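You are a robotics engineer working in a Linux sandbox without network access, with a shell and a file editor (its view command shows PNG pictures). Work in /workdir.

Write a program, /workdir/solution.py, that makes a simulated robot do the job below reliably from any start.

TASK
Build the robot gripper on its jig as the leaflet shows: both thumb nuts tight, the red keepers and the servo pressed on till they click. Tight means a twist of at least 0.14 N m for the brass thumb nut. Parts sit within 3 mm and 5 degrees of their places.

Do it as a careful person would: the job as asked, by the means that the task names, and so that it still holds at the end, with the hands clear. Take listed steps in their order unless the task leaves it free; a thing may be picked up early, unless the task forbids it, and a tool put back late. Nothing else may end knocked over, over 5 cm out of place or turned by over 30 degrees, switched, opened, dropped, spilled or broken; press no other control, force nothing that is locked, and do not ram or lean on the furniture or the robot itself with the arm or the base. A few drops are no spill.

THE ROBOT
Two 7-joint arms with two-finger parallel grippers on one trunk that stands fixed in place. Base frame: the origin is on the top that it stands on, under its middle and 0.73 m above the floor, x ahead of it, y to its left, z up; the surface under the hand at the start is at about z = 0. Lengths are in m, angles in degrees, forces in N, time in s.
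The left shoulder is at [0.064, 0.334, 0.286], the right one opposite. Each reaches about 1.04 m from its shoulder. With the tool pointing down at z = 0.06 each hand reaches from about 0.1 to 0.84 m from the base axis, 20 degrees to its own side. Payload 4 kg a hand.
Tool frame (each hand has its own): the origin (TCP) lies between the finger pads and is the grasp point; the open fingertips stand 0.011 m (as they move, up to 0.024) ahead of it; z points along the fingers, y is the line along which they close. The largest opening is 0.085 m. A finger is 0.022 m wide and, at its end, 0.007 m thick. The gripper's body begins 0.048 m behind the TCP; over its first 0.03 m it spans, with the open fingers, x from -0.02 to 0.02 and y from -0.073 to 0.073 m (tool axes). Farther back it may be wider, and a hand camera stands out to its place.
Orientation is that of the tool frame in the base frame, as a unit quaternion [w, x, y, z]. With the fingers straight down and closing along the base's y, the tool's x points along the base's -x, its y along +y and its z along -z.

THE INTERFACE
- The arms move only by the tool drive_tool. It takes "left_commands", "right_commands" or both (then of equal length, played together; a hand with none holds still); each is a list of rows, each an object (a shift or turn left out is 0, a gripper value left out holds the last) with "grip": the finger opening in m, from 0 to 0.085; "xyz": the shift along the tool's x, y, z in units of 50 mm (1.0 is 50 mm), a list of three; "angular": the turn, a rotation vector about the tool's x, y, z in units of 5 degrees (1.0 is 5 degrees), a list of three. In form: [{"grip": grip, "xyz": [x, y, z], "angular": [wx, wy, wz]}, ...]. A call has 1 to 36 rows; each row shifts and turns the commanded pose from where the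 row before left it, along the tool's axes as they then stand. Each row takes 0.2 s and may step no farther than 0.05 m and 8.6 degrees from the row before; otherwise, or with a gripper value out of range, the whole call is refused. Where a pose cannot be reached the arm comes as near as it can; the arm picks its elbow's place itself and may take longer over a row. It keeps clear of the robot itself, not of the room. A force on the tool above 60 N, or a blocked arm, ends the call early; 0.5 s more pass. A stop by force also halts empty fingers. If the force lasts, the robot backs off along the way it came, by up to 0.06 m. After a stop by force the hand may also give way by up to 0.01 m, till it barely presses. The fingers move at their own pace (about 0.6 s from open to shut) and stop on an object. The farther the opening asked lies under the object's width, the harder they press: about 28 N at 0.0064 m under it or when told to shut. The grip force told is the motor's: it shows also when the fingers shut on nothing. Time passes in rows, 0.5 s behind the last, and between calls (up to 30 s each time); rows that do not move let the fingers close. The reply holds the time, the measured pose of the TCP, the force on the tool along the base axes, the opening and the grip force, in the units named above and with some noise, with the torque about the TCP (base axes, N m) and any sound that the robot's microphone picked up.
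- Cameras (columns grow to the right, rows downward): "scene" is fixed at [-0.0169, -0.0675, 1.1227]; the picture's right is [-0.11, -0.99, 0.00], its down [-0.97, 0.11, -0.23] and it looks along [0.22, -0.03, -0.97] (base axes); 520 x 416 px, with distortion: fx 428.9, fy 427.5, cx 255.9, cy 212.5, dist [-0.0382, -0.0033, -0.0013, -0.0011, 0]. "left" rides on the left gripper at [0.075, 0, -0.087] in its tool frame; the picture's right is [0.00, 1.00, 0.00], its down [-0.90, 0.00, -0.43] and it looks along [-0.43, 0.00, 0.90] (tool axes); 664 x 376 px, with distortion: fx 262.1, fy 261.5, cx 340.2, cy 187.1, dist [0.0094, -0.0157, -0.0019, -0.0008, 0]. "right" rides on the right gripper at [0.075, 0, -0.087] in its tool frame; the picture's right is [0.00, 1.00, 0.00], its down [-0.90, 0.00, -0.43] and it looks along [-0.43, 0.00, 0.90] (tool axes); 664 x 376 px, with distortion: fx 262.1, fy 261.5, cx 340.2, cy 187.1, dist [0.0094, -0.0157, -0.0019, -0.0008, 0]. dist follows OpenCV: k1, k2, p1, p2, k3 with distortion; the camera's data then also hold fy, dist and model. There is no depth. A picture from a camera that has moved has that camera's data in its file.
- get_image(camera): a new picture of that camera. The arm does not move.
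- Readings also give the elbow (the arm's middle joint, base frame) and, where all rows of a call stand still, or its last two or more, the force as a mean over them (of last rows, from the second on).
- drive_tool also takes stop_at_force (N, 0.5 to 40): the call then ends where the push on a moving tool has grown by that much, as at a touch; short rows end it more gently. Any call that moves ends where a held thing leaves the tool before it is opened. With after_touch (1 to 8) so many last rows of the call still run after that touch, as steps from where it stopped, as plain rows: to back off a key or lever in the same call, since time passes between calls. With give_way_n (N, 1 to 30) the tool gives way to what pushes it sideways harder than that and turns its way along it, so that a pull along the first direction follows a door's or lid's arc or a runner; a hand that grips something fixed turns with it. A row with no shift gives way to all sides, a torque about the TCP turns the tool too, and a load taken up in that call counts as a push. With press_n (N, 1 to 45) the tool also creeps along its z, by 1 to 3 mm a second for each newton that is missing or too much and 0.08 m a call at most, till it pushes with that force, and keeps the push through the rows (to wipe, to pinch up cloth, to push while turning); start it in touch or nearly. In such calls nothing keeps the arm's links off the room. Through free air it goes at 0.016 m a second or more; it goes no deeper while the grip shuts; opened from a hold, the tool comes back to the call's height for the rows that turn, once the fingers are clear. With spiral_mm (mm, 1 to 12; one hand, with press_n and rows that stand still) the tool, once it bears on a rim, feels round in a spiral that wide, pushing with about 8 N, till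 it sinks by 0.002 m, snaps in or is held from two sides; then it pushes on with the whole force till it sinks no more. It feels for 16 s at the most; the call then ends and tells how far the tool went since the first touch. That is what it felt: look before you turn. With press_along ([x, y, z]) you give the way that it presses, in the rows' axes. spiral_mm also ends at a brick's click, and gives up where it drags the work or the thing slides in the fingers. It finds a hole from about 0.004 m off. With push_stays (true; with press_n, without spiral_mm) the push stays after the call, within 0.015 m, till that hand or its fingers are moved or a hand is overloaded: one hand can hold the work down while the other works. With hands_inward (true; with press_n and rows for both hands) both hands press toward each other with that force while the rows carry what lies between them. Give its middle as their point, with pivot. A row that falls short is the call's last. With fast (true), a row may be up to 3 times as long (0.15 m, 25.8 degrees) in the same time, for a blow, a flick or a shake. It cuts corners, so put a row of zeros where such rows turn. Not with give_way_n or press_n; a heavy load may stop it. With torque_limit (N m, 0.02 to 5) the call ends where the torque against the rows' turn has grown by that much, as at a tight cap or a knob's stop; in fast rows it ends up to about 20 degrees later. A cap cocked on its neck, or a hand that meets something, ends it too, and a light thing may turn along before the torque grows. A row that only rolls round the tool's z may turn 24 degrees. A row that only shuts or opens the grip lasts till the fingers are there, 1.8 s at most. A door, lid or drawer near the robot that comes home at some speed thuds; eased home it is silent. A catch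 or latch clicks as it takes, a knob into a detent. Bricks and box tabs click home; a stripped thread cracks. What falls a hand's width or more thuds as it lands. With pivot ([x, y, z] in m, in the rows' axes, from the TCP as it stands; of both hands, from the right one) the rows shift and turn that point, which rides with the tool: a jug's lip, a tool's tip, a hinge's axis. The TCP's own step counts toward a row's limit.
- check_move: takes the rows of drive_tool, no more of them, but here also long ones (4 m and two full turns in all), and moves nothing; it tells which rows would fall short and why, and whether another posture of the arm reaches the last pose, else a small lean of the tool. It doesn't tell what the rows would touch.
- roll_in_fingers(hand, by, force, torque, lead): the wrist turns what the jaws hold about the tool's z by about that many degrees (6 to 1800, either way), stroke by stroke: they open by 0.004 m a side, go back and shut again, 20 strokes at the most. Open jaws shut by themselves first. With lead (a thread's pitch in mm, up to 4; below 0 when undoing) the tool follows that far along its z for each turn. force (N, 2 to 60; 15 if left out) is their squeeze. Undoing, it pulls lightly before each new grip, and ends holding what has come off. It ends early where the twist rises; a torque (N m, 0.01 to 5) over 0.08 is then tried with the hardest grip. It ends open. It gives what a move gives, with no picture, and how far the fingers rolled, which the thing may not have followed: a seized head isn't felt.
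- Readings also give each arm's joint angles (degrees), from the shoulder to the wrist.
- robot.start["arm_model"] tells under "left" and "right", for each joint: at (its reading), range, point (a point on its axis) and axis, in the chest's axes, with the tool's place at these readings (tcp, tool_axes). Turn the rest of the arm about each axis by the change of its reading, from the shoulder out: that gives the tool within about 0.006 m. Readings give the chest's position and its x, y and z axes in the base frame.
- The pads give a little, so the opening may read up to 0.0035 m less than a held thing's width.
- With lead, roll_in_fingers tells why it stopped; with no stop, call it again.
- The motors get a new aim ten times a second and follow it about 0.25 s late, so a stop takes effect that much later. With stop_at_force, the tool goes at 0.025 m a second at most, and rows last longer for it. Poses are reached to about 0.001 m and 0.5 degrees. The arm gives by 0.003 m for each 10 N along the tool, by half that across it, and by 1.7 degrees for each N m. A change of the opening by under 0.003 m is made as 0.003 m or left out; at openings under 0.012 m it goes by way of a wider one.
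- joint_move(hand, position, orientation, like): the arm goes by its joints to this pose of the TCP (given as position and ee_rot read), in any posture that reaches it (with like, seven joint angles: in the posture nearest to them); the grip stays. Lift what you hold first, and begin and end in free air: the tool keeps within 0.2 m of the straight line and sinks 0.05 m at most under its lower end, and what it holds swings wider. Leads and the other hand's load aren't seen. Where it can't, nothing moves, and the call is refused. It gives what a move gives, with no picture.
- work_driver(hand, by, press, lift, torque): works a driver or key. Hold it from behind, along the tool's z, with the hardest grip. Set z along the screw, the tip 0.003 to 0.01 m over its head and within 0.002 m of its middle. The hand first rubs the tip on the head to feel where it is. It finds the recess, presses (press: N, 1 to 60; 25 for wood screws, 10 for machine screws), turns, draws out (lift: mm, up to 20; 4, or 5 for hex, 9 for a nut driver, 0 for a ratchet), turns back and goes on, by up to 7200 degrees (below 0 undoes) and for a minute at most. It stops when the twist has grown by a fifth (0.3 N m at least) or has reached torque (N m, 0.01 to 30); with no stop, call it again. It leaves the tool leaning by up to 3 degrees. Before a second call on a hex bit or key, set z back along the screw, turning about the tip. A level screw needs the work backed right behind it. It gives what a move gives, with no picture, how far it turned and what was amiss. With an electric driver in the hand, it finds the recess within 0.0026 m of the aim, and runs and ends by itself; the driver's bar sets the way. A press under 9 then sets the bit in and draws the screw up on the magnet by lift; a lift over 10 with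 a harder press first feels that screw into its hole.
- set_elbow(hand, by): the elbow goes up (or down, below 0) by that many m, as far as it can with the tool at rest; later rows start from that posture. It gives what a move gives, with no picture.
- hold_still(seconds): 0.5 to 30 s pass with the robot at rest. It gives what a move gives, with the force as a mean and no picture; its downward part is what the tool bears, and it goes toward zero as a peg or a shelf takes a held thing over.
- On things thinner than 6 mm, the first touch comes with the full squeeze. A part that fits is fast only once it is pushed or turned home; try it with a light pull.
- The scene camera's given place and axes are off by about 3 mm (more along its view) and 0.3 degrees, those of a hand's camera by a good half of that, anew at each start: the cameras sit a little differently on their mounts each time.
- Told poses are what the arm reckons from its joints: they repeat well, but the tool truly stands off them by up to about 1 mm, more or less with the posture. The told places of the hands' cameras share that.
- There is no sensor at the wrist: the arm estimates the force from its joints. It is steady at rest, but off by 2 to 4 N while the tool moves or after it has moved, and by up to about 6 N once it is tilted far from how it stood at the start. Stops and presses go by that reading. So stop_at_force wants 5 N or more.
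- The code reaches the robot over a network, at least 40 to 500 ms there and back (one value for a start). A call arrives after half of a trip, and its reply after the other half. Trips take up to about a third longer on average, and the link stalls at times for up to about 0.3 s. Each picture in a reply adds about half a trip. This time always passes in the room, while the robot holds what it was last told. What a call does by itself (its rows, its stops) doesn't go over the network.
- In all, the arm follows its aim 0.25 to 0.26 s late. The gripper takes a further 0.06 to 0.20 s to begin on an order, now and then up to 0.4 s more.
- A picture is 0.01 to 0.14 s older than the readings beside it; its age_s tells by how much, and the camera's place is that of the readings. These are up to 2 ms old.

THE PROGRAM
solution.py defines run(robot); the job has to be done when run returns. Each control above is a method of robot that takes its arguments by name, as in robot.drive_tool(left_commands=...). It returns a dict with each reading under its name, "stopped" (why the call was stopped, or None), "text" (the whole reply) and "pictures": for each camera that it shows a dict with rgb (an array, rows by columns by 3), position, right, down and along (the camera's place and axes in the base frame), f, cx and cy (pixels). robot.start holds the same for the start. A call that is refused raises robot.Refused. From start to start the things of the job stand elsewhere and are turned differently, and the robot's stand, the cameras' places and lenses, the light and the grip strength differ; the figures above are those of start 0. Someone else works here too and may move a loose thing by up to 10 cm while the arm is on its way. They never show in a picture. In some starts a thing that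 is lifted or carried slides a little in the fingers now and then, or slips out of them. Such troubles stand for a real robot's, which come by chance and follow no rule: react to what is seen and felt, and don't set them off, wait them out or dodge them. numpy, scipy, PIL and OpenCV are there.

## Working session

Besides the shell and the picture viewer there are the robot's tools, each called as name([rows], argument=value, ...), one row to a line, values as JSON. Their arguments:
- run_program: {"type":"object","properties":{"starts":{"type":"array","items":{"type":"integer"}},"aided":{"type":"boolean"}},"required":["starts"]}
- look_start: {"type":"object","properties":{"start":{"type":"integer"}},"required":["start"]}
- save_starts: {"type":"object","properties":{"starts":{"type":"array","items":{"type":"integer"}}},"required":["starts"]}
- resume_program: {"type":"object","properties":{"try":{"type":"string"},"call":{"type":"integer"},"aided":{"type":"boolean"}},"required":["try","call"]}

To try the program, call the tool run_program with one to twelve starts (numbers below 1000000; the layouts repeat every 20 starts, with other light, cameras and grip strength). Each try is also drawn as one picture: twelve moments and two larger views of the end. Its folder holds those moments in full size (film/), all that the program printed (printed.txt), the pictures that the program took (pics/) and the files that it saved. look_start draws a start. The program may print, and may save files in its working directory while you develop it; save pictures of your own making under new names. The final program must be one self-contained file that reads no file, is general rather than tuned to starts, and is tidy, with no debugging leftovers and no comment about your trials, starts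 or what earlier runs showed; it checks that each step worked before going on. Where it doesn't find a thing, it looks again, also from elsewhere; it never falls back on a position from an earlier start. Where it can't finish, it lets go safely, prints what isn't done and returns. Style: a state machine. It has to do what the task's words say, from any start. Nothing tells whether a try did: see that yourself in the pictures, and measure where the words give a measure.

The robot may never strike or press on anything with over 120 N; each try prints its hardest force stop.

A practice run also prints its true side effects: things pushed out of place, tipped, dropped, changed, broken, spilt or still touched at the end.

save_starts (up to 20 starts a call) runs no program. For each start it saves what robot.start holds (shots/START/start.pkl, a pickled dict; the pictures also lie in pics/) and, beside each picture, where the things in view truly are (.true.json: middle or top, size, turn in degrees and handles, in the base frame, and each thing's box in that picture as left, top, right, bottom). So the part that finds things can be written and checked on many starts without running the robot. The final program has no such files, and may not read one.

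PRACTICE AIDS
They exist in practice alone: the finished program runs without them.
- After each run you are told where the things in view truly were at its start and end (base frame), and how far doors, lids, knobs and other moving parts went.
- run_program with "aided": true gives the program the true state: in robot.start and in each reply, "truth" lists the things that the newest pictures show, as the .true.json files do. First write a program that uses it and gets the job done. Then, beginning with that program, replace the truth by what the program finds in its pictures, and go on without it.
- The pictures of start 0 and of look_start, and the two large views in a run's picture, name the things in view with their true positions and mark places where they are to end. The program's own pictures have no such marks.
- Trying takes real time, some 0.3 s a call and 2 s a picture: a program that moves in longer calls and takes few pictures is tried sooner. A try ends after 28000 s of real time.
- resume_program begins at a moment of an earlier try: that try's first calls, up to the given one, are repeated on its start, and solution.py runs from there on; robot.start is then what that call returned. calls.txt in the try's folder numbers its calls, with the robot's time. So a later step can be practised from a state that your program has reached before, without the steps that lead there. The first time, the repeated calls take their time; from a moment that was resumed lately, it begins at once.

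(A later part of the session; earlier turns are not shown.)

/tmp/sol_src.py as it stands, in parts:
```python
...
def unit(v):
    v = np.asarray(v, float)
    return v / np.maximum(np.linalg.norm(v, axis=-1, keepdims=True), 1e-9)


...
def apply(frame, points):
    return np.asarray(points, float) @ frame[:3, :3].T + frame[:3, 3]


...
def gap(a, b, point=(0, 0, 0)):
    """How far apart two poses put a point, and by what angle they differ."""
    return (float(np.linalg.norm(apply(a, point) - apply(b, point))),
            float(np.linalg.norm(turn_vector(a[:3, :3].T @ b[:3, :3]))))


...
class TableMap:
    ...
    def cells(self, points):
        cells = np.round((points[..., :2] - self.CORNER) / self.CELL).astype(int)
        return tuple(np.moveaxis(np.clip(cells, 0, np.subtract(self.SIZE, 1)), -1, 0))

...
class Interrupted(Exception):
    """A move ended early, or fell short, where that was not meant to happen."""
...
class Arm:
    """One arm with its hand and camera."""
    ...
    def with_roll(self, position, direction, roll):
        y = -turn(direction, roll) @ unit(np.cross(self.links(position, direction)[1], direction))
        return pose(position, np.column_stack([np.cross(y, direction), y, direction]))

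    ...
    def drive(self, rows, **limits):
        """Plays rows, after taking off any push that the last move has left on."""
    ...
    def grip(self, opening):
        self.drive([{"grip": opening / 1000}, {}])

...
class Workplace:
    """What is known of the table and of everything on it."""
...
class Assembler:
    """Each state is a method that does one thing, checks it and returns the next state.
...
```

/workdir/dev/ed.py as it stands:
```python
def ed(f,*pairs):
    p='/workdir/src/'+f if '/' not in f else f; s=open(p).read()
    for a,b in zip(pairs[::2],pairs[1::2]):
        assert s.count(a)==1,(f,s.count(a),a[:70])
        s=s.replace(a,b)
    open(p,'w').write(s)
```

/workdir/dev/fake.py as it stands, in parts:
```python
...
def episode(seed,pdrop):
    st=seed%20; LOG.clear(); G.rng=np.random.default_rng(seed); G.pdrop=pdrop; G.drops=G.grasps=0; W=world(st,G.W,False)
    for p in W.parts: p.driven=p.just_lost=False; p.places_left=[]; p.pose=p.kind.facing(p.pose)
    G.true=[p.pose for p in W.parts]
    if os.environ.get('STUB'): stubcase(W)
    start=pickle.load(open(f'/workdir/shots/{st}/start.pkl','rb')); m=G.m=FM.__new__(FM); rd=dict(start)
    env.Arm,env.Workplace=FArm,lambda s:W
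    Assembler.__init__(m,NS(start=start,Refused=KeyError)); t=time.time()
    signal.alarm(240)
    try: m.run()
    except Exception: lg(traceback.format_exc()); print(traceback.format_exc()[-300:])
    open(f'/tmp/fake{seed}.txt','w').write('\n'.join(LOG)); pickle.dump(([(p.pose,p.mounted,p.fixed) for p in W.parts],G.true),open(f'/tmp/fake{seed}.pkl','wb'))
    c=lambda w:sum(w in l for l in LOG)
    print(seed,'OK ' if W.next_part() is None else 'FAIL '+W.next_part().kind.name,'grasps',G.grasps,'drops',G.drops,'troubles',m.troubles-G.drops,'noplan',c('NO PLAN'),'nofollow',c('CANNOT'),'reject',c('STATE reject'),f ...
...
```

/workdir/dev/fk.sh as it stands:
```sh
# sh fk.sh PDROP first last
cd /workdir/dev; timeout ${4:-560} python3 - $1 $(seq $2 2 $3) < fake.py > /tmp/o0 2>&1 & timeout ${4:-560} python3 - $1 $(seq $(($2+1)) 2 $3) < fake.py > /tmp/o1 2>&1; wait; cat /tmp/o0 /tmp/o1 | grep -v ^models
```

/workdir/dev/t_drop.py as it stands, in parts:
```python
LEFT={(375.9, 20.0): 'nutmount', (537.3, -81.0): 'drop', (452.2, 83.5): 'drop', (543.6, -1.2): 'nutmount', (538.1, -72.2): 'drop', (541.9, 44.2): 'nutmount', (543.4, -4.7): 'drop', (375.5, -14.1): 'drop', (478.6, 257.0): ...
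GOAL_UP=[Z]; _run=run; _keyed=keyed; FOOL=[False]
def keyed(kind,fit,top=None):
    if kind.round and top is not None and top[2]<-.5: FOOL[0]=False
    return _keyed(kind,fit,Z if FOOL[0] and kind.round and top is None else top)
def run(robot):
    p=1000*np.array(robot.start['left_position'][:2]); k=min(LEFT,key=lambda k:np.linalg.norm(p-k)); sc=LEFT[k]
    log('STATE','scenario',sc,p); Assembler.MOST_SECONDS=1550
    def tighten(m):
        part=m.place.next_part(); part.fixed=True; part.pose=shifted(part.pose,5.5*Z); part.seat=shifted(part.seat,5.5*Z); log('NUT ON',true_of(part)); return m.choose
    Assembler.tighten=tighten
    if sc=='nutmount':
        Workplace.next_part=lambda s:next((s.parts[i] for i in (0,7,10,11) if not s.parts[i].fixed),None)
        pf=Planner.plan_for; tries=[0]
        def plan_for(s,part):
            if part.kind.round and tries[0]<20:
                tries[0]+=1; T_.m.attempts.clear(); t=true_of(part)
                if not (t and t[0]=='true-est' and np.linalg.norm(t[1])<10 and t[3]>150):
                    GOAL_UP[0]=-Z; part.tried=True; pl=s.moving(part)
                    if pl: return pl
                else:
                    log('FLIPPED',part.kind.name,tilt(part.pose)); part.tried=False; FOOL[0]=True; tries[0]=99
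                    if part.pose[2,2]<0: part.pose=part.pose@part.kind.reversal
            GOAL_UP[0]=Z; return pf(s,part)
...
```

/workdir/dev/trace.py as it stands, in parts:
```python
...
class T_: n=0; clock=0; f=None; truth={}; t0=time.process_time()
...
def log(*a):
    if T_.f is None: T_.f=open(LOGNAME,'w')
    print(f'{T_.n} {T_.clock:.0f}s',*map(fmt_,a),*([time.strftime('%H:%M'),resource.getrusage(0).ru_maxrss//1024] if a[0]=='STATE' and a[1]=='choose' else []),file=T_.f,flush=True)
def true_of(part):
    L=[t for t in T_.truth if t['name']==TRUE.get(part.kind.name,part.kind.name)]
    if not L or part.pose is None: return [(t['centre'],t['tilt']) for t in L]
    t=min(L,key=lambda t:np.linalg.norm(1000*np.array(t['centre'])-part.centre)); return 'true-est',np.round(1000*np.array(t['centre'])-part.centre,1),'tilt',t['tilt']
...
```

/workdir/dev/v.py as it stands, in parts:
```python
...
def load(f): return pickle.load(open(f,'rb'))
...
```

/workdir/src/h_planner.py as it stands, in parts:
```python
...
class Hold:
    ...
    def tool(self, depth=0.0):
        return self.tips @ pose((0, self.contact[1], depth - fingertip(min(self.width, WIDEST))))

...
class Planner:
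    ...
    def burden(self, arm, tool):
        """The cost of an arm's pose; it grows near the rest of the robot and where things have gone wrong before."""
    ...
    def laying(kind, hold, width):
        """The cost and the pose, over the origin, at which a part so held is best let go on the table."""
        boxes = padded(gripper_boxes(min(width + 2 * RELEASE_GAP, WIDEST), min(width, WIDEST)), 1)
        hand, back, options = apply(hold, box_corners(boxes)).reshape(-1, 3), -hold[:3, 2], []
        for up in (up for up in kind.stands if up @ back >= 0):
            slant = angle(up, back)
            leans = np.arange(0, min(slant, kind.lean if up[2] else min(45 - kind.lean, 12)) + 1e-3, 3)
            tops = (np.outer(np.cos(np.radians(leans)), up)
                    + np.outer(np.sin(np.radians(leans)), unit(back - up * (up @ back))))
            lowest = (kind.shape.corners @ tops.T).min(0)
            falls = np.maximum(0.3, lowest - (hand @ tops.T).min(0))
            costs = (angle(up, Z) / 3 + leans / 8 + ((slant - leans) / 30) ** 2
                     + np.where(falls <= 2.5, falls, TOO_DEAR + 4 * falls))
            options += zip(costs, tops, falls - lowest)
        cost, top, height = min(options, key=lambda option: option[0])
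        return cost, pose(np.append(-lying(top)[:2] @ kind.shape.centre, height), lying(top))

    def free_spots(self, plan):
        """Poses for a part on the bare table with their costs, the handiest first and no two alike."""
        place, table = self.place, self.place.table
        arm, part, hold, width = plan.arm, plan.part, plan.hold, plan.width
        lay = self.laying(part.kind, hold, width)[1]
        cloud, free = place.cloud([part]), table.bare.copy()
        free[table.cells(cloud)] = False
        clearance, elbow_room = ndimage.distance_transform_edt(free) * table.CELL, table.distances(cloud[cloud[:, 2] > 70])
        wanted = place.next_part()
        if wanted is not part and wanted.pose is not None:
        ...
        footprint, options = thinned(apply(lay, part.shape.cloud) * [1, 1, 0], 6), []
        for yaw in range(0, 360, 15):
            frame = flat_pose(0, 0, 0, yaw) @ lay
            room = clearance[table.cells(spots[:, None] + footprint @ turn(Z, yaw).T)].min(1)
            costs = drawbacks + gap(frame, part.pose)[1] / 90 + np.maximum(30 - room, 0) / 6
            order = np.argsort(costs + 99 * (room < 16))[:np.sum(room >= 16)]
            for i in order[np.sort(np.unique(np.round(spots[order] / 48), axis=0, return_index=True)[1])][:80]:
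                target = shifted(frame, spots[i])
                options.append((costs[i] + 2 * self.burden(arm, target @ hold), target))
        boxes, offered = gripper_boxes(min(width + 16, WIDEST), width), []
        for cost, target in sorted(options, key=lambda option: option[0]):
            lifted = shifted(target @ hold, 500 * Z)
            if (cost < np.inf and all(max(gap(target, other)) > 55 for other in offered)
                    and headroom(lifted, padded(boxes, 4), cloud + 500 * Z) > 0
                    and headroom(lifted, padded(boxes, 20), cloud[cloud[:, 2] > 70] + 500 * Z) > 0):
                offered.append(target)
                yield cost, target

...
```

```bash
cd /workdir/dev; cat > fg.sh <<'E'
for s in $*; do echo "-- $s"; grep -A1 "^STATE grasp\|^DROP\|^TROUBLE\|^NO PLAN" /tmp/fake$s.txt | grep -v "^STATE\|^--" | cut -c1-140 | head -12; done
E
(STUB=1 timeout 130 python3 - 0 12 < fake.py 2>&1 | tail -3) & (STUB=1 timeout 130 python3 - 0 19 14 16 18 < fake.py 2>&1 | tail -4); wait; ls -l /tmp/fake12.txt /tmp/fake19.txt; sh fg.sh 0 3 4 5 9 15 12 19
```

```text
models 2.0076169967651367
19 OK  grasps 3 drops 1 troubles 7 noplan 0 nofollow 2 reject 0 115s
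-rw-r--r-- 1 agent agent 8005 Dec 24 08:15 /tmp/fake12.txt
-rw-r--r-- 1 agent agent 3871 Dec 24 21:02 /tmp/fake19.txt
-- 0
DROP wrist stub [363.  92.  15.] jig [-143.   43.    7.] 168
plan wrist stub left move cost 40.0 [363.  92.  15.] t168>90 [-0.77  0.    0.64] to [440.  -4.  61.]
plan wrist stub left move cost 11.5 [440.  -4.  61.] t90>3 [-0.77 -0.   -0.64] to [560. 332.  15.]
plan wrist stub left mount cost 0.9 [560. 332.  11.] t0>0 [ 0.  0. -1.] to [320.  23.  25.]
-- 3
DROP wrist stub [ 248. -169.   44.] jig [119. -21.  36.] 90
plan wrist stub left move cost 55.3 [ 248. -169.   44.] t90>90 [ 0. -1. -0.] to [ 128. -148.   62.]
plan wrist stub left mount cost 4.0 [307. 500.  11.] t0>0 [ 0.  0. -1.] to [270.  24.  25.]
-- 4
DROP wrist stub [331. 133.  32.] jig [-83.  11.  24.] 90
plan wrist stub right move cost 46.5 [330. 134.  32.] t90>90 [-0.64  0.77  0.  ] to [200. 188.  61.]
plan wrist stub right move cost 15.1 [201. 188.  61.] t90>21 [-0.98  0.   -0.17] to [128. 152.  33.]
plan wrist stub right mount cost 5.8 [128. 152.  11.] t0>0 [ 0.  0. -1.] to [320. 124.  25.]
-- 5
DROP wrist stub [358. 131.  20.] jig [-83.  38.  12.] 168
plan cover plate left move cost 6.5 [227. 200.  14.] t8>3 [ 0.23 -0.   -0.97] to [248. 572.  12.]
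plan wrist stub right move cost 45.8 [359. 131.  20.] t168>102 [-0.17 -0.    0.98] to [200.  68.  62.]
plan wrist stub right move cost 15.8 [200.  68.  61.] t90>21 [-0.98 -0.   -0.17] to [152. 128.  33.]
plan wrist stub right mount cost 4.7 [152. 129.  11.] t0>0 [ 0.  0. -1.] to [320. 123.  25.]
-- 9
DROP wrist stub [354. 230.  20.] jig [-79.  35.  12.] 90
plan wrist stub right move cost 32.1 [354. 230.  20.] t90>21 [-0.87  0.5  -0.  ] to [116. 152.  32.]
plan wrist stub right mount cost 5.5 [165. 176.  11.] t0>0 [-0.34  0.   -0.94] to [319. 224.  25.]
-- 15
DROP wrist stub [348. 244.  20.] jig [-144.   29.   12.] 90
plan wrist stub right move cost 50.1 [347. 244.  20.] t90>90 [ 0. -1. -0.] to [200. 116.  62.]
plan wrist stub right mount cost 6.5 [152. 152.  11.] t0>0 [ 0.  0. -1.] to [319. 174.  25.]
-- 12
plan blue-dot finger right move cost 0.5 [376.  30.  23.] t0>0 [ 0.  0. -1.] to [ 572. -388.   15.]
plan yellow gear arm right move cost 0.5 [265.  66.  16.] t0>0 [-0.  0. -1.] to [464. 116.   8.]
plan palm plate right mount cost 5.9 [273. 306.  33.] t0>0 [ 0.  0. -1.] to [320.   9.  29.]
plan blue-dot finger right mount cost 0.5 [ 572. -389.   15.] t0>0 [ 0.  0. -1.] to [279. -82.  23.]
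plan thumb nut right move cost 0.5 [372. -70.  15.] t0>0 [-0.  0. -1.] to [ 536. -400.    7.]
plan yellow-dot finger left mount cost 7.1 [232. 459.  19.] t9>0 [-0.34  0.03 -0.94] to [360. -82.  23.]
plan orange link right mount cost 1.8 [ 369. -328.    9.] t0>0 [ 0.  0. -1.] to [291. -54.  25.]
plan orange link right mount cost 7.8 [ 260. -310.    8.] t0>0 [-0.34  0.   -0.94] to [348. -54.  25.]
plan blue gear arm right mount cost 3.4 [ 366. -235.   17.] t0>0 [ 0.  0. -1.] to [290. -25.  25.]
plan yellow gear arm right mount cost 3.6 [464. 116.   8.] t0>0 [ 0.  0. -1.] to [350. -25.  28.]
plan wrist stub left mount cost 0.4 [436. 505.  11.] t13>0 [ 0.  0. -1.] to [320.  73.  25.]
plan red keeper right mount cost 5.3 [ 319. -350.   17.] t0>0 [-0.17  0.   -0.98] to [268. -54.  34.]
-- 19
DROP wrist stub [334. 322.  23.] jig [-221.   64.   15.] 146
TROUBLE there is no place to look from
plan wrist stub right move cost 51.9 [334. 322.  23.] t146>90 [-0.77  0.36  0.53] to [392. 224.  61.]
TROUBLE the arm finds no way there
TROUBLE there is no place to look from
TROUBLE there is no place to look from
TROUBLE there is no place to look from
TROUBLE there is no place to look from
TROUBLE there is no place to look from
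plan wrist stub right move cost 55.0 [334. 322.  23.] t146>92 [-0.5   0.48  0.72] to [140. 152.  62.]
plan wrist stub right move cost 20.3 [140. 152.  61.] t90>21 [-0.98 -0.   -0.17] to [ 92. 176.  33.]
TROUBLE the arm finds no way there
```

```bash
cd /workdir/dev; python3 - <<'E'
from ed import ed
ed('h_planner.py',
'''                options.append((costs[i] + 2 * self.burden(arm, target @ hold), target))
''','''                cost = costs[i] + 2 * self.burden(arm, target @ hold)
                if cost < np.inf:
                    options.append((cost + self.sequel(part, target, elbow_room), target))
''',
'''            if (cost < np.inf and all(max(gap(target, other)) > 55 for other in offered)
''','''            if (all(max(gap(target, other)) > 55 for other in offered)
''',
'''    def free_spots(self, plan):
''','''    def sequel(self, part, frame, elbow_room):
        """The cost of taking a part up again that is left on its side or end; the hand has to come from its top."""
        if abs(frame[2, 2]) > 0.5:
            return 0.0
        centre, back = apply(frame, part.shape.centre), unit(frame[:3, 2] + Z)
        cost = min(self.burden(arm, arm.with_roll(centre, -back, 0)) for arm in self.arms)
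        return min(2 * cost + max(0, 120 - elbow_room[self.place.table.cells(centre + 200 * back)]) / 10, 12)

    def free_spots(self, plan):
''')
ed('/workdir/dev/fake.py','signal.alarm(240)','signal.alarm(int(os.environ.get("ALARM",240)))')
E
ALARM=50 STUB=1 sh fk.sh 0 0 19 280; sh fg.sh 3 4 5 12 14 16 18 19
```

```text
0 OK  grasps 3 drops 1 troubles -1 noplan 0 nofollow 0 reject 0 26s
2 OK  grasps 3 drops 1 troubles -1 noplan 0 nofollow 0 reject 0 29s
4 OK  grasps 3 drops 1 troubles -1 noplan 0 nofollow 0 reject 0 23s
6 OK  grasps 3 drops 1 troubles -1 noplan 0 nofollow 0 reject 0 25s
8 OK  grasps 3 drops 1 troubles -1 noplan 0 nofollow 0 reject 0 25s
10 OK  grasps 3 drops 1 troubles -1 noplan 0 nofollow 0 reject 0 17s
12 OK  grasps 3 drops 1 troubles 0 noplan 0 nofollow 0 reject 0 35s
14 OK  grasps 3 drops 1 troubles -1 noplan 0 nofollow 0 reject 0 21s
16 OK  grasps 3 drops 1 troubles -1 noplan 0 nofollow 0 reject 0 23s
18 OK  grasps 3 drops 1 troubles -1 noplan 0 nofollow 0 reject 0 23s
1 OK  grasps 3 drops 1 troubles -1 noplan 0 nofollow 0 reject 0 28s
3 OK  grasps 2 drops 1 troubles -1 noplan 0 nofollow 0 reject 0 10s
5 OK  grasps 4 drops 1 troubles -1 noplan 0 nofollow 0 reject 0 36s
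7 OK  grasps 3 drops 1 troubles -1 noplan 0 nofollow 0 reject 0 23s
9 OK  grasps 2 drops 1 troubles -1 noplan 0 nofollow 0 reject 0 9s
11 OK  grasps 3 drops 1 troubles -1 noplan 0 nofollow 0 reject 0 20s
13 OK  grasps 3 drops 1 troubles -1 noplan 0 nofollow 0 reject 0 22s
15 OK  grasps 2 drops 1 troubles -1 noplan 0 nofollow 0 reject 0 9s
17 OK  grasps 3 drops 1 troubles -1 noplan 0 nofollow 0 reject 0 25s
 b), angle(a, b))
                                ~~~~~^^^^^^
  File "/tmp/sol_src.py", line 47, in angle
    return float(np.degrees(np.arccos(np.clip(unit(a) @ unit(b), -1, 1))))
                 ~~~~~~~~~~^^^^^^^^^^^^^^^^^^^^^^^^^^^^^^^^^^^^^^^^^^^^^^
  File "<stdin>", line 4, in h_
TimeoutError

19 FAIL wrist stub grasps 0 drops 1 troubles 3 noplan 0 nofollow 2 reject 0 50s
-- 3
DROP wrist stub [ 248. -169.   44.] jig [119. -21.  36.] 90
plan wrist stub right move cost 54.2 [ 248. -169.   44.] t90>90 [ 0. -1. -0.] to [ 368. -604.   62.]
plan wrist stub right mount cost 0.8 [ 247. -604.   11.] t0>0 [ 0.  0. -1.] to [270.  24.  25.]
-- 4
DROP wrist stub [331. 133.  32.] jig [-83.  11.  24.] 90
plan wrist stub right move cost 46.6 [330. 134.  32.] t90>90 [-0.64  0.77  0.  ] to [440. 176.  61.]
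plan wrist stub right move cost 12.3 [441. 176.  61.] t90>3 [-0.77 -0.   -0.64] to [128. 152.  15.]
plan wrist stub right mount cost 7.2 [128. 152.  11.] t0>0 [ 0.  0. -1.] to [320. 124.  25.]
-- 5
DROP wrist stub [358. 131.  20.] jig [-83.  38.  12.] 168
plan cover plate left move cost 6.5 [227. 200.  14.] t8>3 [ 0.23 -0.   -0.97] to [248. 572.  12.]
plan wrist stub right move cost 45.8 [359. 131.  20.] t168>102 [-0.17 -0.    0.98] to [440. 116.  62.]
plan wrist stub left move cost 9.8 [440. 116.  61.] t90>0 [-0.5   0.   -0.87] to [560. 440.  12.]
plan wrist stub left mount cost 0.7 [560. 441.  11.] t0>0 [ 0.  0. -1.] to [320. 123.  25.]
-- 12
DROP wrist stub [400. 418.  16.] jig [-419.   79.    8.] 90
plan wrist stub left move cost 46.6 [400. 418.  16.] t90>90 [-0.64  0.77  0.  ] to [560. 560.  61.]
TROUBLE the arm finds no way there
plan wrist stub left move cost 48.4 [400. 418.  16.] t90>90 [-0.34  0.94  0.  ] to [560. 560.  62.]
plan wrist stub left move cost 8.9 [560. 560.  61.] t90>0 [-0.64  0.   -0.77] to [560. 536.  12.]
plan wrist stub left mount cost 0.9 [560. 536.  11.] t0>0 [ 0.  0. -1.] to [320.  73.  25.]
-- 14
DROP wrist stub [372.   2.  20.] jig [-53.  52.  12.] 90
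plan wrist stub right move cost 45.7 [373.   2.  20.] t90>90 [-0.77  0.64  0.  ] to [440.  80.  61.]
plan wrist stub left move cost 10.7 [440.  80.  61.] t90>0 [-0.64 -0.   -0.77] to [560. 380.  12.]
plan wrist stub left mount cost 1.0 [560. 380.  11.] t0>0 [ 0.  0. -1.] to [321.  24.  25.]
-- 16
DROP wrist stub [232.  39.  13.] jig [ 10. -88.   5.] 180
plan wrist stub left move cost 43.3 [232.  39.  13.] t180>102 [-0.34  0.    0.94] to [440. -40.  62.]
plan wrist stub right move cost 10.1 [440. -40.  61.] t90>0 [-0.5  -0.   -0.87] to [ 560. -352.   12.]
plan wrist stub right mount cost 0.8 [ 560. -352.   11.] t0>0 [ 0.  0. -1.] to [320. 124.  25.]
-- 18
DROP wrist stub [456.  50.  12.] jig [-100.  136.    4.] 168
plan wrist stub left move cost 40.6 [456.  51.  12.] t168>93 [-0.5   0.    0.87] to [440.  80.  62.]
plan wrist stub left move cost 10.7 [440.  80.  61.] t90>0 [-0.5  -0.   -0.87] to [560. 464.  12.]
plan wrist stub left mount cost 2.3 [560. 464.  11.] t0>0 [ 0.  0. -1.] to [320.  24.  25.]
-- 19
DROP wrist stub [334. 322.  23.] jig [-221.   64.   15.] 146
TROUBLE there is no place to look from
plan wrist stub right move cost 55.7 [334. 322.  23.] t146>90 [-0.77  0.36  0.53] to [392. 224.  61.]
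TROUBLE the arm finds no way there
TROUBLE there is no place to look from
TROUBLE there is no place to look from
```

```bash
cd /workdir/dev; python3 - <<'E'
from ed import ed
ed('h_planner.py','if up @ back >= 0):','if up @ back > -1e-6):',
'''            leans = np.arange(0, min(slant, kind.lean if up[2] else min(45 - kind.lean, 12)) + 1e-3, 3)
''','''            leans = np.arange(0, min(slant, np.abs(up) @ (0, min(45 - kind.lean, 12), kind.lean)) + 1e-3, 3)
''')
open('t_stub.py','w').write('''
_run=run
def run(robot):
    Assembler.MOST_SECONDS=780
    Workplace.next_part=lambda s:next((s.parts[i] for i in (0,7) if not s.parts[i].fixed),None)
    mv=Arm.move; n=[0]; rng=np.random.default_rng(); gr=Assembler.grasp
    def grasp(m):
        t=true_of(m.plan.part)
        if 'stub' in m.plan.part.kind.name and t and t[0]=='true-est' and t[3]>70 and n[0]<9: n[0]=9; log('FLIPPED',t)
        return gr(m)
    def move(s,*path,step=49,opening=None):
        m=T_.m
        if step==25 and n[0]<6 and 'stub' in m.load.kind.name and len(path)>1:
            rows=s.rows(path,step); i=rng.integers(0,max(1,len(rows)-3)); rows[i]['grip']=min(85,s.opening+6)/1000
            n[0]+=1; s.drive(rows[:i+4]); log('TESTDROP',m.load.kind.name,s.tool[:3,3]); s.grip(0); raise Interrupted('test drop')
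        mv(s,*path,step=step,opening=opening)
    Arm.move=move; Assembler.grasp=grasp
    _run(robot)
def print(*a,**k):
    import builtins
    if k: builtins.print(*a,**k)
''')
E
ALARM=70 STUB=1 sh fk.sh 0 15 16 100; cd ..; python3 dev/build.py dev/t_stub.py; python3 -c "import solution"
```

```text
15 OK  grasps 3 drops 1 troubles -1 noplan 0 nofollow 0 reject 0 22s
16 OK  grasps 3 drops 1 troubles -1 noplan 0 nofollow 0 reject 0 21s
```

run_program(starts=[0,2,3,7,8,11,13,14,16,19], aided=true)

```text
start 0: the program ran to its end; ended at 793 s after 362 calls; force stops 0; side effects: none; picture: runs/023_start0/film.png
truly, at the start (base frame, m): white palm plate middle [0.172, 0.19, 0.023], turned -91.0 degrees; yellow-dot gripper finger middle [0.394, 0.427, 0.015], turned 100.0 degrees; yellow gear arm middle [0.303, 0.011, 0.016], turned 9.0 degrees; orange link middle [0.252, -0.397, 0.01], turned -85.0 degrees; blue-dot gripper finger middle [0.426, 0.084, 0.015], turned 41.0 degrees; blue gear arm middle [0.365, -0.281, 0.017], turned -125.0 degrees; orange link middle [0.358, -0.413, 0.009], turned -92.0 degrees; aluminium wrist stub middle [0.469, 0.268, 0.016], turned 160.0 degrees; white cover plate middle [0.183, 0.04, 0.011], turned 43.0 degrees; red pin keeper middle [0.27, -0.475, 0.017], turned 0.0 degrees; red pin keeper middle [0.32, -0.475, 0.017], turned 0.0 degrees; brass thumb nut middle [0.315, -0.08, 0.015], turned 93.0 degrees; brass thumb nut middle [0.27, -0.126, 0.015], turned 65.0 degrees; black servo middle [0.608, -0.32, 0.019], turned 33.0 degrees; leaflet middle [0.62, -0.05, 0.133], turned -91.0 degrees
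truly, at the end (base frame, m): white palm plate middle [0.32, -0.04, 0.029], turned -180.0 degrees; yellow-dot gripper finger middle [0.394, 0.427, 0.015], turned 100.0 degrees; yellow gear arm middle [0.561, 0.342, 0.008], turned 5.0 degrees; orange link middle [0.252, -0.397, 0.01], turned -85.0 degrees; blue-dot gripper finger middle [0.62, 0.501, 0.015], turned 135.0 degrees; blue gear arm middle [0.365, -0.281, 0.017], turned -125.0 degrees; orange link middle [0.358, -0.413, 0.009], turned -92.0 degrees; aluminium wrist stub middle [0.598, 0.499, 0.016], turned -90.0 degrees; white cover plate middle [0.183, 0.04, 0.011], turned 43.0 degrees; red pin keeper middle [0.27, -0.475, 0.017], turned 0.0 degrees; red pin keeper middle [0.32, -0.475, 0.017], turned 0.0 degrees; brass thumb nut middle [0.453, -0.195, 0.007], turned 89.0 degrees; brass thumb nut middle [0.27, -0.126, 0.015], turned 65.0 degrees; black servo middle [0.608, -0.32, 0.019], turned 33.0 degrees

start 2: the program ran to its end; ended at 398 s after 198 calls; force stops 0; side effects: none; picture: runs/023_start2/film.png
truly, at the start (base frame, m): white palm plate middle [0.318, 0.11, 0.034], turned 46.0 degrees; yellow-dot gripper finger middle [0.52, 0.303, 0.015], turned 12.0 degrees; yellow gear arm middle [0.183, -0.042, 0.008], turned -13.0 degrees; orange link middle [0.282, -0.315, 0.009], turned -92.0 degrees; blue-dot gripper finger middle [0.515, 0.387, 0.021], turned -86.0 degrees; blue gear arm middle [0.365, -0.256, 0.017], turned -109.0 degrees; orange link middle [0.341, -0.344, 0.01], turned -91.0 degrees; aluminium wrist stub middle [0.349, 0.467, 0.011], turned 130.0 degrees; white cover plate middle [0.474, 0.053, 0.008], turned 5.0 degrees; red pin keeper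 middle [0.27, -0.425, 0.017], turned 0.0 degrees; red pin keeper middle [0.32, -0.425, 0.017], turned 0.0 degrees; brass thumb nut middle [0.371, -0.369, 0.011], turned -32.0 degrees; brass thumb nut middle [0.411, -0.048, 0.007], turned 54.0 degrees; black servo middle [0.462, -0.077, 0.019], turned 121.0 degrees; leaflet middle [0.624, 0.0, 0.133], turned -90.0 degrees
truly, at the end (base frame, m): white palm plate middle [0.32, 0.01, 0.029], turned 180.0 degrees; yellow-dot gripper finger middle [0.52, 0.303, 0.015], turned 12.0 degrees; yellow gear arm middle [0.183, -0.042, 0.008], turned -13.0 degrees; orange link middle [0.282, -0.315, 0.009], turned -92.0 degrees; blue-dot gripper finger middle [0.515, 0.387, 0.021], turned -86.0 degrees; blue gear arm middle [0.365, -0.256, 0.017], turned -109.0 degrees; orange link middle [0.341, -0.344, 0.01], turned -91.0 degrees; aluminium wrist stub middle [0.32, 0.073, 0.025], turned 180.0 degrees; white cover plate middle [0.474, 0.053, 0.008], turned 5.0 degrees; red pin keeper middle [0.27, -0.425, 0.017], turned 0.0 degrees; red pin keeper middle [0.32, -0.425, 0.017], turned 0.0 degrees; brass thumb nut middle [0.371, -0.369, 0.011], turned -32.0 degrees; brass thumb nut middle [0.411, -0.048, 0.007], turned 54.0 degrees; black servo middle [0.462, -0.077, 0.019], turned 121.0 degrees

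start 3: the program ran to its end; ended at 759 s after 360 calls; force stops 0; side effects: pressed on wally- with the arm or base; picture: runs/023_start3/film.png
truly, at the start (base frame, m): white palm plate middle [0.225, 0.219, 0.033], turned -45.0 degrees; yellow-dot gripper finger middle [0.166, 0.385, 0.017], turned -91.0 degrees; yellow gear arm middle [0.396, -0.064, 0.008], turned -95.0 degrees; orange link middle [0.305, -0.412, 0.009], turned -96.0 degrees; blue-dot gripper finger middle [0.315, 0.061, 0.023], turned 178.0 degrees; blue gear arm middle [0.323, -0.269, 0.017], turned -125.0 degrees; orange link middle [0.237, -0.359, 0.009], turned -92.0 degrees; aluminium wrist stub middle [0.211, -0.188, 0.014], turned 22.0 degrees; white cover plate middle [0.208, 0.051, 0.016], turned -153.0 degrees; red pin keeper middle [0.22, -0.475, 0.017], turned 0.0 degrees; red pin keeper middle [0.27, -0.475, 0.017], turned 0.0 degrees; brass thumb nut middle [0.386, -0.366, 0.011], turned 36.0 degrees; brass thumb nut middle [0.255, -0.068, 0.017], turned 43.0 degrees; black servo middle [0.044, -0.146, 0.019], turned 106.0 degrees; leaflet middle [0.568, -0.091, 0.133], turned -91.0 degrees
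truly, at the end (base frame, m): white palm plate middle [0.27, -0.04, 0.029], turned 180.0 degrees; yellow-dot gripper finger middle [0.166, 0.385, 0.017], turned -91.0 degrees; yellow gear arm middle [0.396, -0.064, 0.008], turned -95.0 degrees; orange link middle [0.305, -0.412, 0.009], turned -96.0 degrees; blue-dot gripper finger middle [0.477, 0.475, 0.015], turned -180.0 degrees; blue gear arm middle [0.323, -0.269, 0.017], turned -125.0 degrees; orange link middle [0.237, -0.359, 0.009], turned -92.0 degrees; aluminium wrist stub middle [0.271, 0.024, 0.025], turned 180.0 degrees; white cover plate middle [0.499, 0.319, 0.008], turned -179.0 degrees; red pin keeper middle [0.22, -0.475, 0.017], turned 0.0 degrees; red pin keeper middle [0.27, -0.475, 0.017], turned 0.0 degrees; brass thumb nut middle [0.386, -0.366, 0.011], turned 36.0 degrees; brass thumb nut middle [0.365, 0.111, 0.007], turned -133.0 degrees; black servo middle [0.044, -0.146, 0.019], turned 106.0 degrees

start 7: the program ran to its end; ended at 497 s after 189 calls; force stops 0; side effects: none; picture: runs/023_start7/film.png
truly, at the start (base frame, m): white palm plate middle [0.208, 0.378, 0.023], turned -171.0 degrees; yellow-dot gripper finger middle [0.446, 0.392, 0.027], turned -15.0 degrees; yellow gear arm middle [0.443, -0.353, 0.017], turned 117.0 degrees; orange link middle [0.283, -0.35, 0.009], turned -93.0 degrees; blue-dot gripper finger middle [0.545, 0.337, 0.015], turned -141.0 degrees; blue gear arm middle [0.361, -0.235, 0.017], turned -127.0 degrees; orange link middle [0.343, -0.339, 0.01], turned -78.0 degrees; aluminium wrist stub middle [0.244, 0.114, 0.013], turned -105.0 degrees; white cover plate middle [0.359, 0.313, 0.02], turned -8.0 degrees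; red pin keeper middle [0.27, -0.425, 0.017], turned 0.0 degrees; red pin keeper middle [0.359, -0.42, 0.009], turned -17.0 degrees; brass thumb nut middle [0.462, -0.194, 0.011], turned 9.0 degrees; black servo middle [0.454, -0.236, 0.023], turned -4.0 degrees; leaflet middle [0.613, -0.045, 0.133], turned -86.0 degrees
truly, at the end (base frame, m): white palm plate middle [0.32, 0.01, 0.029], turned 180.0 degrees; yellow-dot gripper finger middle [0.446, 0.392, 0.027], turned -15.0 degrees; orange link middle [0.283, -0.35, 0.009], turned -93.0 degrees; blue-dot gripper finger middle [0.545, 0.337, 0.015], turned -141.0 degrees; blue gear arm middle [0.361, -0.235, 0.017], turned -127.0 degrees; orange link middle [0.343, -0.339, 0.01], turned -78.0 degrees; aluminium wrist stub middle [0.573, 0.417, 0.061], turned 0.0 degrees; white cover plate middle [0.366, 0.32, 0.02], turned 1.0 degrees; red pin keeper middle [0.27, -0.425, 0.017], turned 0.0 degrees; red pin keeper middle [0.359, -0.42, 0.009], turned -17.0 degrees; brass thumb nut middle [0.462, -0.194, 0.011], turned 9.0 degrees; black servo middle [0.454, -0.236, 0.023], turned -4.0 degrees

start 8: the program ran to its end; ended at 350 s after 176 calls; force stops 0; side effects: none; picture: runs/023_start8/film.png
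truly, at the start (base frame, m): white palm plate middle [0.168, 0.118, 0.021], turned 98.0 degrees; yellow-dot gripper finger middle [0.39, 0.591, 0.017], turned 48.0 degrees; yellow gear arm middle [0.197, 0.038, 0.008], turned 8.0 degrees; orange link middle [0.259, -0.186, 0.009], turned -93.0 degrees; blue-dot gripper finger middle [0.48, 0.48, 0.023], turned -94.0 degrees; blue gear arm middle [0.365, -0.132, 0.017], turned -125.0 degrees; orange link middle [0.373, -0.227, 0.009], turned -87.0 degrees; aluminium wrist stub middle [0.389, 0.082, 0.013], turned 94.0 degrees; white cover plate middle [0.428, 0.355, 0.02], turned 35.0 degrees; red pin keeper middle [0.27, -0.325, 0.017], turned 0.0 degrees; red pin keeper middle [0.372, -0.304, 0.009], turned 32.0 degrees; brass thumb nut middle [0.41, 0.024, 0.007], turned 104.0 degrees; brass thumb nut middle [0.445, -0.201, 0.011], turned -127.0 degrees; black servo middle [0.286, -0.391, 0.019], turned 144.0 degrees; leaflet middle [0.617, 0.199, 0.133], turned -90.0 degrees
truly, at the end (base frame, m): white palm plate middle [0.32, 0.11, 0.029], turned 180.0 degrees; yellow-dot gripper finger middle [0.39, 0.591, 0.017], turned 48.0 degrees; yellow gear arm middle [0.197, 0.038, 0.008], turned 8.0 degrees; orange link middle [0.259, -0.186, 0.009], turned -93.0 degrees; blue-dot gripper finger middle [0.48, 0.48, 0.023], turned -94.0 degrees; blue gear arm middle [0.365, -0.132, 0.017], turned -125.0 degrees; orange link middle [0.373, -0.227, 0.009], turned -87.0 degrees; aluminium wrist stub middle [0.32, 0.175, 0.025], turned -180.0 degrees; white cover plate middle [0.428, 0.355, 0.02], turned 35.0 degrees; red pin keeper middle [0.27, -0.325, 0.017], turned 0.0 degrees; red pin keeper middle [0.372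, -0.304, 0.009], turned 32.0 degrees; brass thumb nut middle [0.41, 0.024, 0.007], turned 104.0 degrees; brass thumb nut middle [0.445, -0.201, 0.011], turned -127.0 degrees; black servo middle [0.286, -0.391, 0.019], turned 144.0 degrees

start 11: the program ran to its end; ended at 604 s after 313 calls; force stops 0; side effects: none; picture: runs/023_start11/film.png
truly, at the start (base frame, m): white palm plate middle [0.399, 0.233, 0.029], turned 89.0 degrees; yellow-dot gripper finger middle [0.305, 0.572, 0.018], turned -167.0 degrees; yellow gear arm middle [0.338, 0.133, 0.016], turned -138.0 degrees; orange link middle [0.377, -0.253, 0.009], turned -119.0 degrees; blue-dot gripper finger middle [0.469, 0.431, 0.019], turned 58.0 degrees; blue gear arm middle [0.365, -0.132, 0.017], turned -125.0 degrees; orange link middle [0.32, -0.245, 0.017], turned -90.0 degrees; aluminium wrist stub middle [0.154, 0.281, 0.01], turned -163.0 degrees; white cover plate middle [0.481, 0.1, 0.008], turned 2.0 degrees; red pin keeper middle [0.27, -0.325, 0.017], turned 0.0 degrees; red pin keeper middle [0.32, -0.325, 0.017], turned 0.0 degrees; brass thumb nut middle [0.515, -0.216, 0.007], turned 128.0 degrees; brass thumb nut middle [0.517, -0.168, 0.007], turned 60.0 degrees; black servo middle [0.306, 0.014, 0.027], turned 36.0 degrees; leaflet middle [0.624, 0.1, 0.133], turned -90.0 degrees
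truly, at the end (base frame, m): white palm plate middle [0.32, 0.11, 0.029], turned 180.0 degrees; yellow gear arm middle [0.561, 0.491, 0.008], turned -130.0 degrees; orange link middle [0.377, -0.253, 0.009], turned -119.0 degrees; blue-dot gripper finger middle [0.469, 0.431, 0.019], turned 58.0 degrees; blue gear arm middle [0.365, -0.132, 0.017], turned -125.0 degrees; orange link middle [0.32, -0.245, 0.017], turned -90.0 degrees; aluminium wrist stub middle [0.319, 0.173, 0.025], turned 180.0 degrees; white cover plate middle [0.481, 0.1, 0.008], turned 2.0 degrees; red pin keeper middle [0.27, -0.325, 0.017], turned 0.0 degrees; red pin keeper middle [0.32, -0.325, 0.017], turned 0.0 degrees; brass thumb nut middle [0.515, -0.216, 0.007], turned 128.0 degrees; brass thumb nut middle [0.517, -0.168, 0.007], turned 60.0 degrees; black servo middle [0.552, -0.277, 0.019], turned 46.0 degrees

start 13: the program ran to its end; ended at 533 s after 247 calls; force stops 0; side effects: none; picture: runs/023_start13/film.png
truly, at the start (base frame, m): white palm plate middle [0.353, 0.344, 0.032], turned 3.0 degrees; yellow-dot gripper finger middle [0.356, 0.644, 0.015], turned 120.0 degrees; yellow gear arm middle [0.471, -0.047, 0.012], turned 39.0 degrees; orange link middle [0.258, -0.202, 0.009], turned -90.0 degrees; blue-dot gripper finger middle [0.459, 0.472, 0.022], turned -37.0 degrees; blue gear arm middle [0.366, -0.09, 0.017], turned -121.0 degrees; orange link middle [0.378, -0.209, 0.009], turned -98.0 degrees; aluminium wrist stub middle [0.227, 0.058, 0.011], turned -6.0 degrees; white cover plate middle [0.388, 0.175, 0.016], turned -24.0 degrees; red pin keeper middle [0.27, -0.275, 0.017], turned 0.0 degrees; red pin keeper middle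 [0.32, -0.275, 0.017], turned 0.0 degrees; brass thumb nut middle [0.192, -0.057, 0.007], turned -142.0 degrees; brass thumb nut middle [0.199, -0.307, 0.007], turned 11.0 degrees; black servo middle [0.515, -0.143, 0.019], turned -171.0 degrees; leaflet middle [0.618, 0.164, 0.133], turned -90.0 degrees
truly, at the end (base frame, m): white palm plate middle [0.32, 0.16, 0.029], turned 180.0 degrees; yellow-dot gripper finger middle [0.356, 0.644, 0.015], turned 120.0 degrees; orange link middle [0.258, -0.202, 0.009], turned -90.0 degrees; blue-dot gripper finger middle [0.459, 0.472, 0.022], turned -37.0 degrees; blue gear arm middle [0.366, -0.09, 0.017], turned -121.0 degrees; orange link middle [0.378, -0.209, 0.009], turned -98.0 degrees; aluminium wrist stub middle [0.32, 0.224, 0.025], turned -179.0 degrees; white cover plate middle [0.562, 0.548, 0.008], turned -15.0 degrees; red pin keeper middle [0.27, -0.275, 0.017], turned 0.0 degrees; red pin keeper middle [0.32, -0.275, 0.017], turned 0.0 degrees; brass thumb nut middle [0.192, -0.057, 0.007], turned -142.0 degrees; brass thumb nut middle [0.199, -0.307, 0.007], turned 11.0 degrees

start 14: the program ran to its end; ended at 417 s after 213 calls; force stops 0; side effects: none; picture: runs/023_start14/film.png
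truly, at the start (base frame, m): white palm plate middle [0.311, 0.159, 0.033], turned -94.0 degrees; yellow-dot gripper finger middle [0.549, 0.227, 0.015], turned -11.0 degrees; yellow gear arm middle [0.208, -0.285, 0.008], turned 137.0 degrees; orange link middle [0.285, -0.371, 0.009], turned -89.0 degrees; blue-dot gripper finger middle [0.47, 0.232, 0.02], turned 19.0 degrees; blue gear arm middle [0.368, -0.287, 0.017], turned -142.0 degrees; orange link middle [0.358, -0.412, 0.009], turned -98.0 degrees; aluminium wrist stub middle [0.463, -0.021, 0.01], turned 143.0 degrees; white cover plate middle [0.196, 0.023, 0.012], turned -36.0 degrees; red pin keeper middle [0.27, -0.475, 0.017], turned 0.0 degrees; red pin keeper middle [0.32, -0.475, 0.017], turned 0.0 degrees; brass thumb nut middle [0.365, -0.482, 0.011], turned 52.0 degrees; brass thumb nut middle [0.29, -0.124, 0.015], turned -159.0 degrees; black servo middle [0.389, -0.144, 0.027], turned -104.0 degrees; leaflet middle [0.624, -0.05, 0.133], turned -90.0 degrees
truly, at the end (base frame, m): white palm plate middle [0.32, -0.04, 0.029], turned 180.0 degrees; yellow-dot gripper finger middle [0.549, 0.227, 0.015], turned -11.0 degrees; yellow gear arm middle [0.208, -0.285, 0.008], turned 137.0 degrees; orange link middle [0.285, -0.371, 0.009], turned -89.0 degrees; blue-dot gripper finger middle [0.47, 0.232, 0.02], turned 19.0 degrees; blue gear arm middle [0.368, -0.287, 0.017], turned -142.0 degrees; orange link middle [0.358, -0.412, 0.009], turned -98.0 degrees; aluminium wrist stub middle [0.32, 0.024, 0.025], turned 180.0 degrees; white cover plate middle [0.196, 0.023, 0.012], turned -36.0 degrees; red pin keeper middle [0.27, -0.475, 0.017], turned 0.0 degrees; red pin keeper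 middle [0.32, -0.475, 0.017], turned 0.0 degrees; brass thumb nut middle [0.365, -0.482, 0.011], turned 52.0 degrees; brass thumb nut middle [0.454, -0.196, 0.007], turned -165.0 degrees; black servo middle [0.389, -0.144, 0.027], turned -104.0 degrees

start 16: the program ran to its end; ended at 666 s after 247 calls; force stops 0; side effects: none; picture: runs/023_start16/film.png
truly, at the start (base frame, m): white palm plate middle [0.331, 0.369, 0.033], turned -162.0 degrees; yellow-dot gripper finger middle [0.403, 0.536, 0.017], turned -151.0 degrees; yellow gear arm middle [0.532, -0.222, 0.008], turned -42.0 degrees; orange link middle [0.258, -0.279, 0.009], turned -89.0 degrees; blue-dot gripper finger middle [0.437, 0.229, 0.019], turned -77.0 degrees; blue gear arm middle [0.358, -0.173, 0.017], turned -121.0 degrees; orange link middle [0.404, -0.266, 0.009], turned -95.0 degrees; aluminium wrist stub middle [0.208, -0.086, 0.01], turned -23.0 degrees; white cover plate middle [0.34, 0.127, 0.016], turned 95.0 degrees; red pin keeper middle [0.27, -0.375, 0.017], turned 0.0 degrees; red pin keeper middle [0.358, -0.354, 0.009], turned 4.0 degrees; brass thumb nut middle [0.484, 0.003, 0.007], turned 125.0 degrees; brass thumb nut middle [0.451, -0.203, 0.011], turned 89.0 degrees; black servo middle [0.226, -0.196, 0.013], turned 80.0 degrees; leaflet middle [0.617, 0.116, 0.133], turned -91.0 degrees
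truly, at the end (base frame, m): white palm plate middle [0.32, 0.06, 0.029], turned -180.0 degrees; yellow-dot gripper finger middle [0.403, 0.536, 0.017], turned -151.0 degrees; yellow gear arm middle [0.532, -0.222, 0.008], turned -42.0 degrees; orange link middle [0.258, -0.279, 0.009], turned -89.0 degrees; blue-dot gripper finger middle [0.437, 0.229, 0.019], turned -77.0 degrees; blue gear arm middle [0.358, -0.173, 0.017], turned -121.0 degrees; orange link middle [0.404, -0.266, 0.009], turned -95.0 degrees; aluminium wrist stub middle [0.068, 0.176, 0.061], turned 88.0 degrees; white cover plate middle [0.273, 0.575, 0.008], turned 90.0 degrees; red pin keeper middle [0.27, -0.375, 0.017], turned 0.0 degrees; red pin keeper middle [0.358, -0.354, 0.009], turned 4.0 degrees; brass thumb nut middle [0.484, 0.003, 0.007], turned 125.0 degrees; brass thumb nut middle [0.451, -0.203, 0.011], turned 89.0 degrees; black servo middle [0.226, -0.196, 0.013], turned 80.0 degrees

start 19: the program ran to its end; ended at 408 s after 212 calls; force stops 0; side effects: none; picture: runs/023_start19/film.png
truly, at the start (base frame, m): white palm plate middle [0.308, 0.362, 0.033], turned 0.0 degrees; yellow-dot gripper finger middle [0.367, 0.518, 0.024], turned 2.0 degrees; yellow gear arm middle [0.258, 0.032, 0.016], turned -127.0 degrees; orange link middle [0.231, -0.254, 0.012], turned -90.0 degrees; blue-dot gripper finger middle [0.462, 0.477, 0.015], turned 178.0 degrees; blue gear arm middle [0.313, -0.131, 0.017], turned -129.0 degrees; orange link middle [0.282, -0.224, 0.011], turned -88.0 degrees; aluminium wrist stub middle [0.4, 0.369, 0.017], turned 180.0 degrees; white cover plate middle [0.362, 0.149, 0.014], turned -107.0 degrees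; red pin keeper middle [0.22, -0.325, 0.017], turned 0.0 degrees; red pin keeper middle [0.325, -0.237, 0.009], turned -14.0 degrees; brass thumb nut middle [0.364, -0.329, 0.011], turned 123.0 degrees; brass thumb nut middle [0.367, -0.256, 0.011], turned 59.0 degrees; black servo middle [0.064, -0.143, 0.019], turned -27.0 degrees; leaflet middle [0.567, 0.044, 0.133], turned -91.0 degrees
truly, at the end (base frame, m): white palm plate middle [0.27, 0.11, 0.029], turned 180.0 degrees; yellow-dot gripper finger middle [0.367, 0.518, 0.024], turned 2.0 degrees; yellow gear arm middle [0.509, -0.326, 0.008], turned -130.0 degrees; orange link middle [0.231, -0.254, 0.012], turned -90.0 degrees; blue-dot gripper finger middle [0.462, 0.477, 0.015], turned 178.0 degrees; blue gear arm middle [0.313, -0.131, 0.017], turned -129.0 degrees; orange link middle [0.282, -0.224, 0.011], turned -88.0 degrees; aluminium wrist stub middle [0.27, 0.173, 0.025], turned -180.0 degrees; white cover plate middle [0.465, -0.422, 0.008], turned -105.0 degrees; red pin keeper middle [0.22, -0.325, 0.017], turned 0.0 degrees; red pin keeper middle [0.325, -0.237, 0.009], turned -14.0 degrees; brass thumb nut middle [0.364, -0.329, 0.011], turned 123.0 degrees; brass thumb nut middle [0.367, -0.256, 0.011], turned 59.0 degrees; black servo middle [0.064, -0.143, 0.019], turned -27.0 degrees
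```

```bash
cd /workdir; ls; ls runs | tail -15; wc -l src/*.py; cat dev/lg.sh
```

```text
dev
pics
runs
shots
solution.py
src
start0
view
022_start2
022_start4
022_start5
022_start6
022_start7
023_start0
023_start11
023_start13
023_start14
023_start16
023_start19
023_start2
023_start3
023_start7
023_start8
   104 src/a_geometry.py
   200 src/b_shapes.py
    55 src/c0_gripper.py
   144 src/c1_parts.py
   122 src/c2_kinds.py
   263 src/d_vision.py
   213 src/e_search.py
   199 src/f_arm.py
   177 src/g_workplace.py
   308 src/h_planner.py
   354 src/i_machine.py
  2139 total
# sh dev/lg.sh RUN from to
awk -v a=$2 -v b=$3 '$1>=a && $1<=b' /workdir/runs/$1/log.txt | grep -v "STATE\| near \|  jig\|  room\|touch\"\|closed\|rolled" | uniq -f2 | sed 's/; the commanded pose is now the measured one//g; s/  */ /g' | cut -c1-${4:-170}
```

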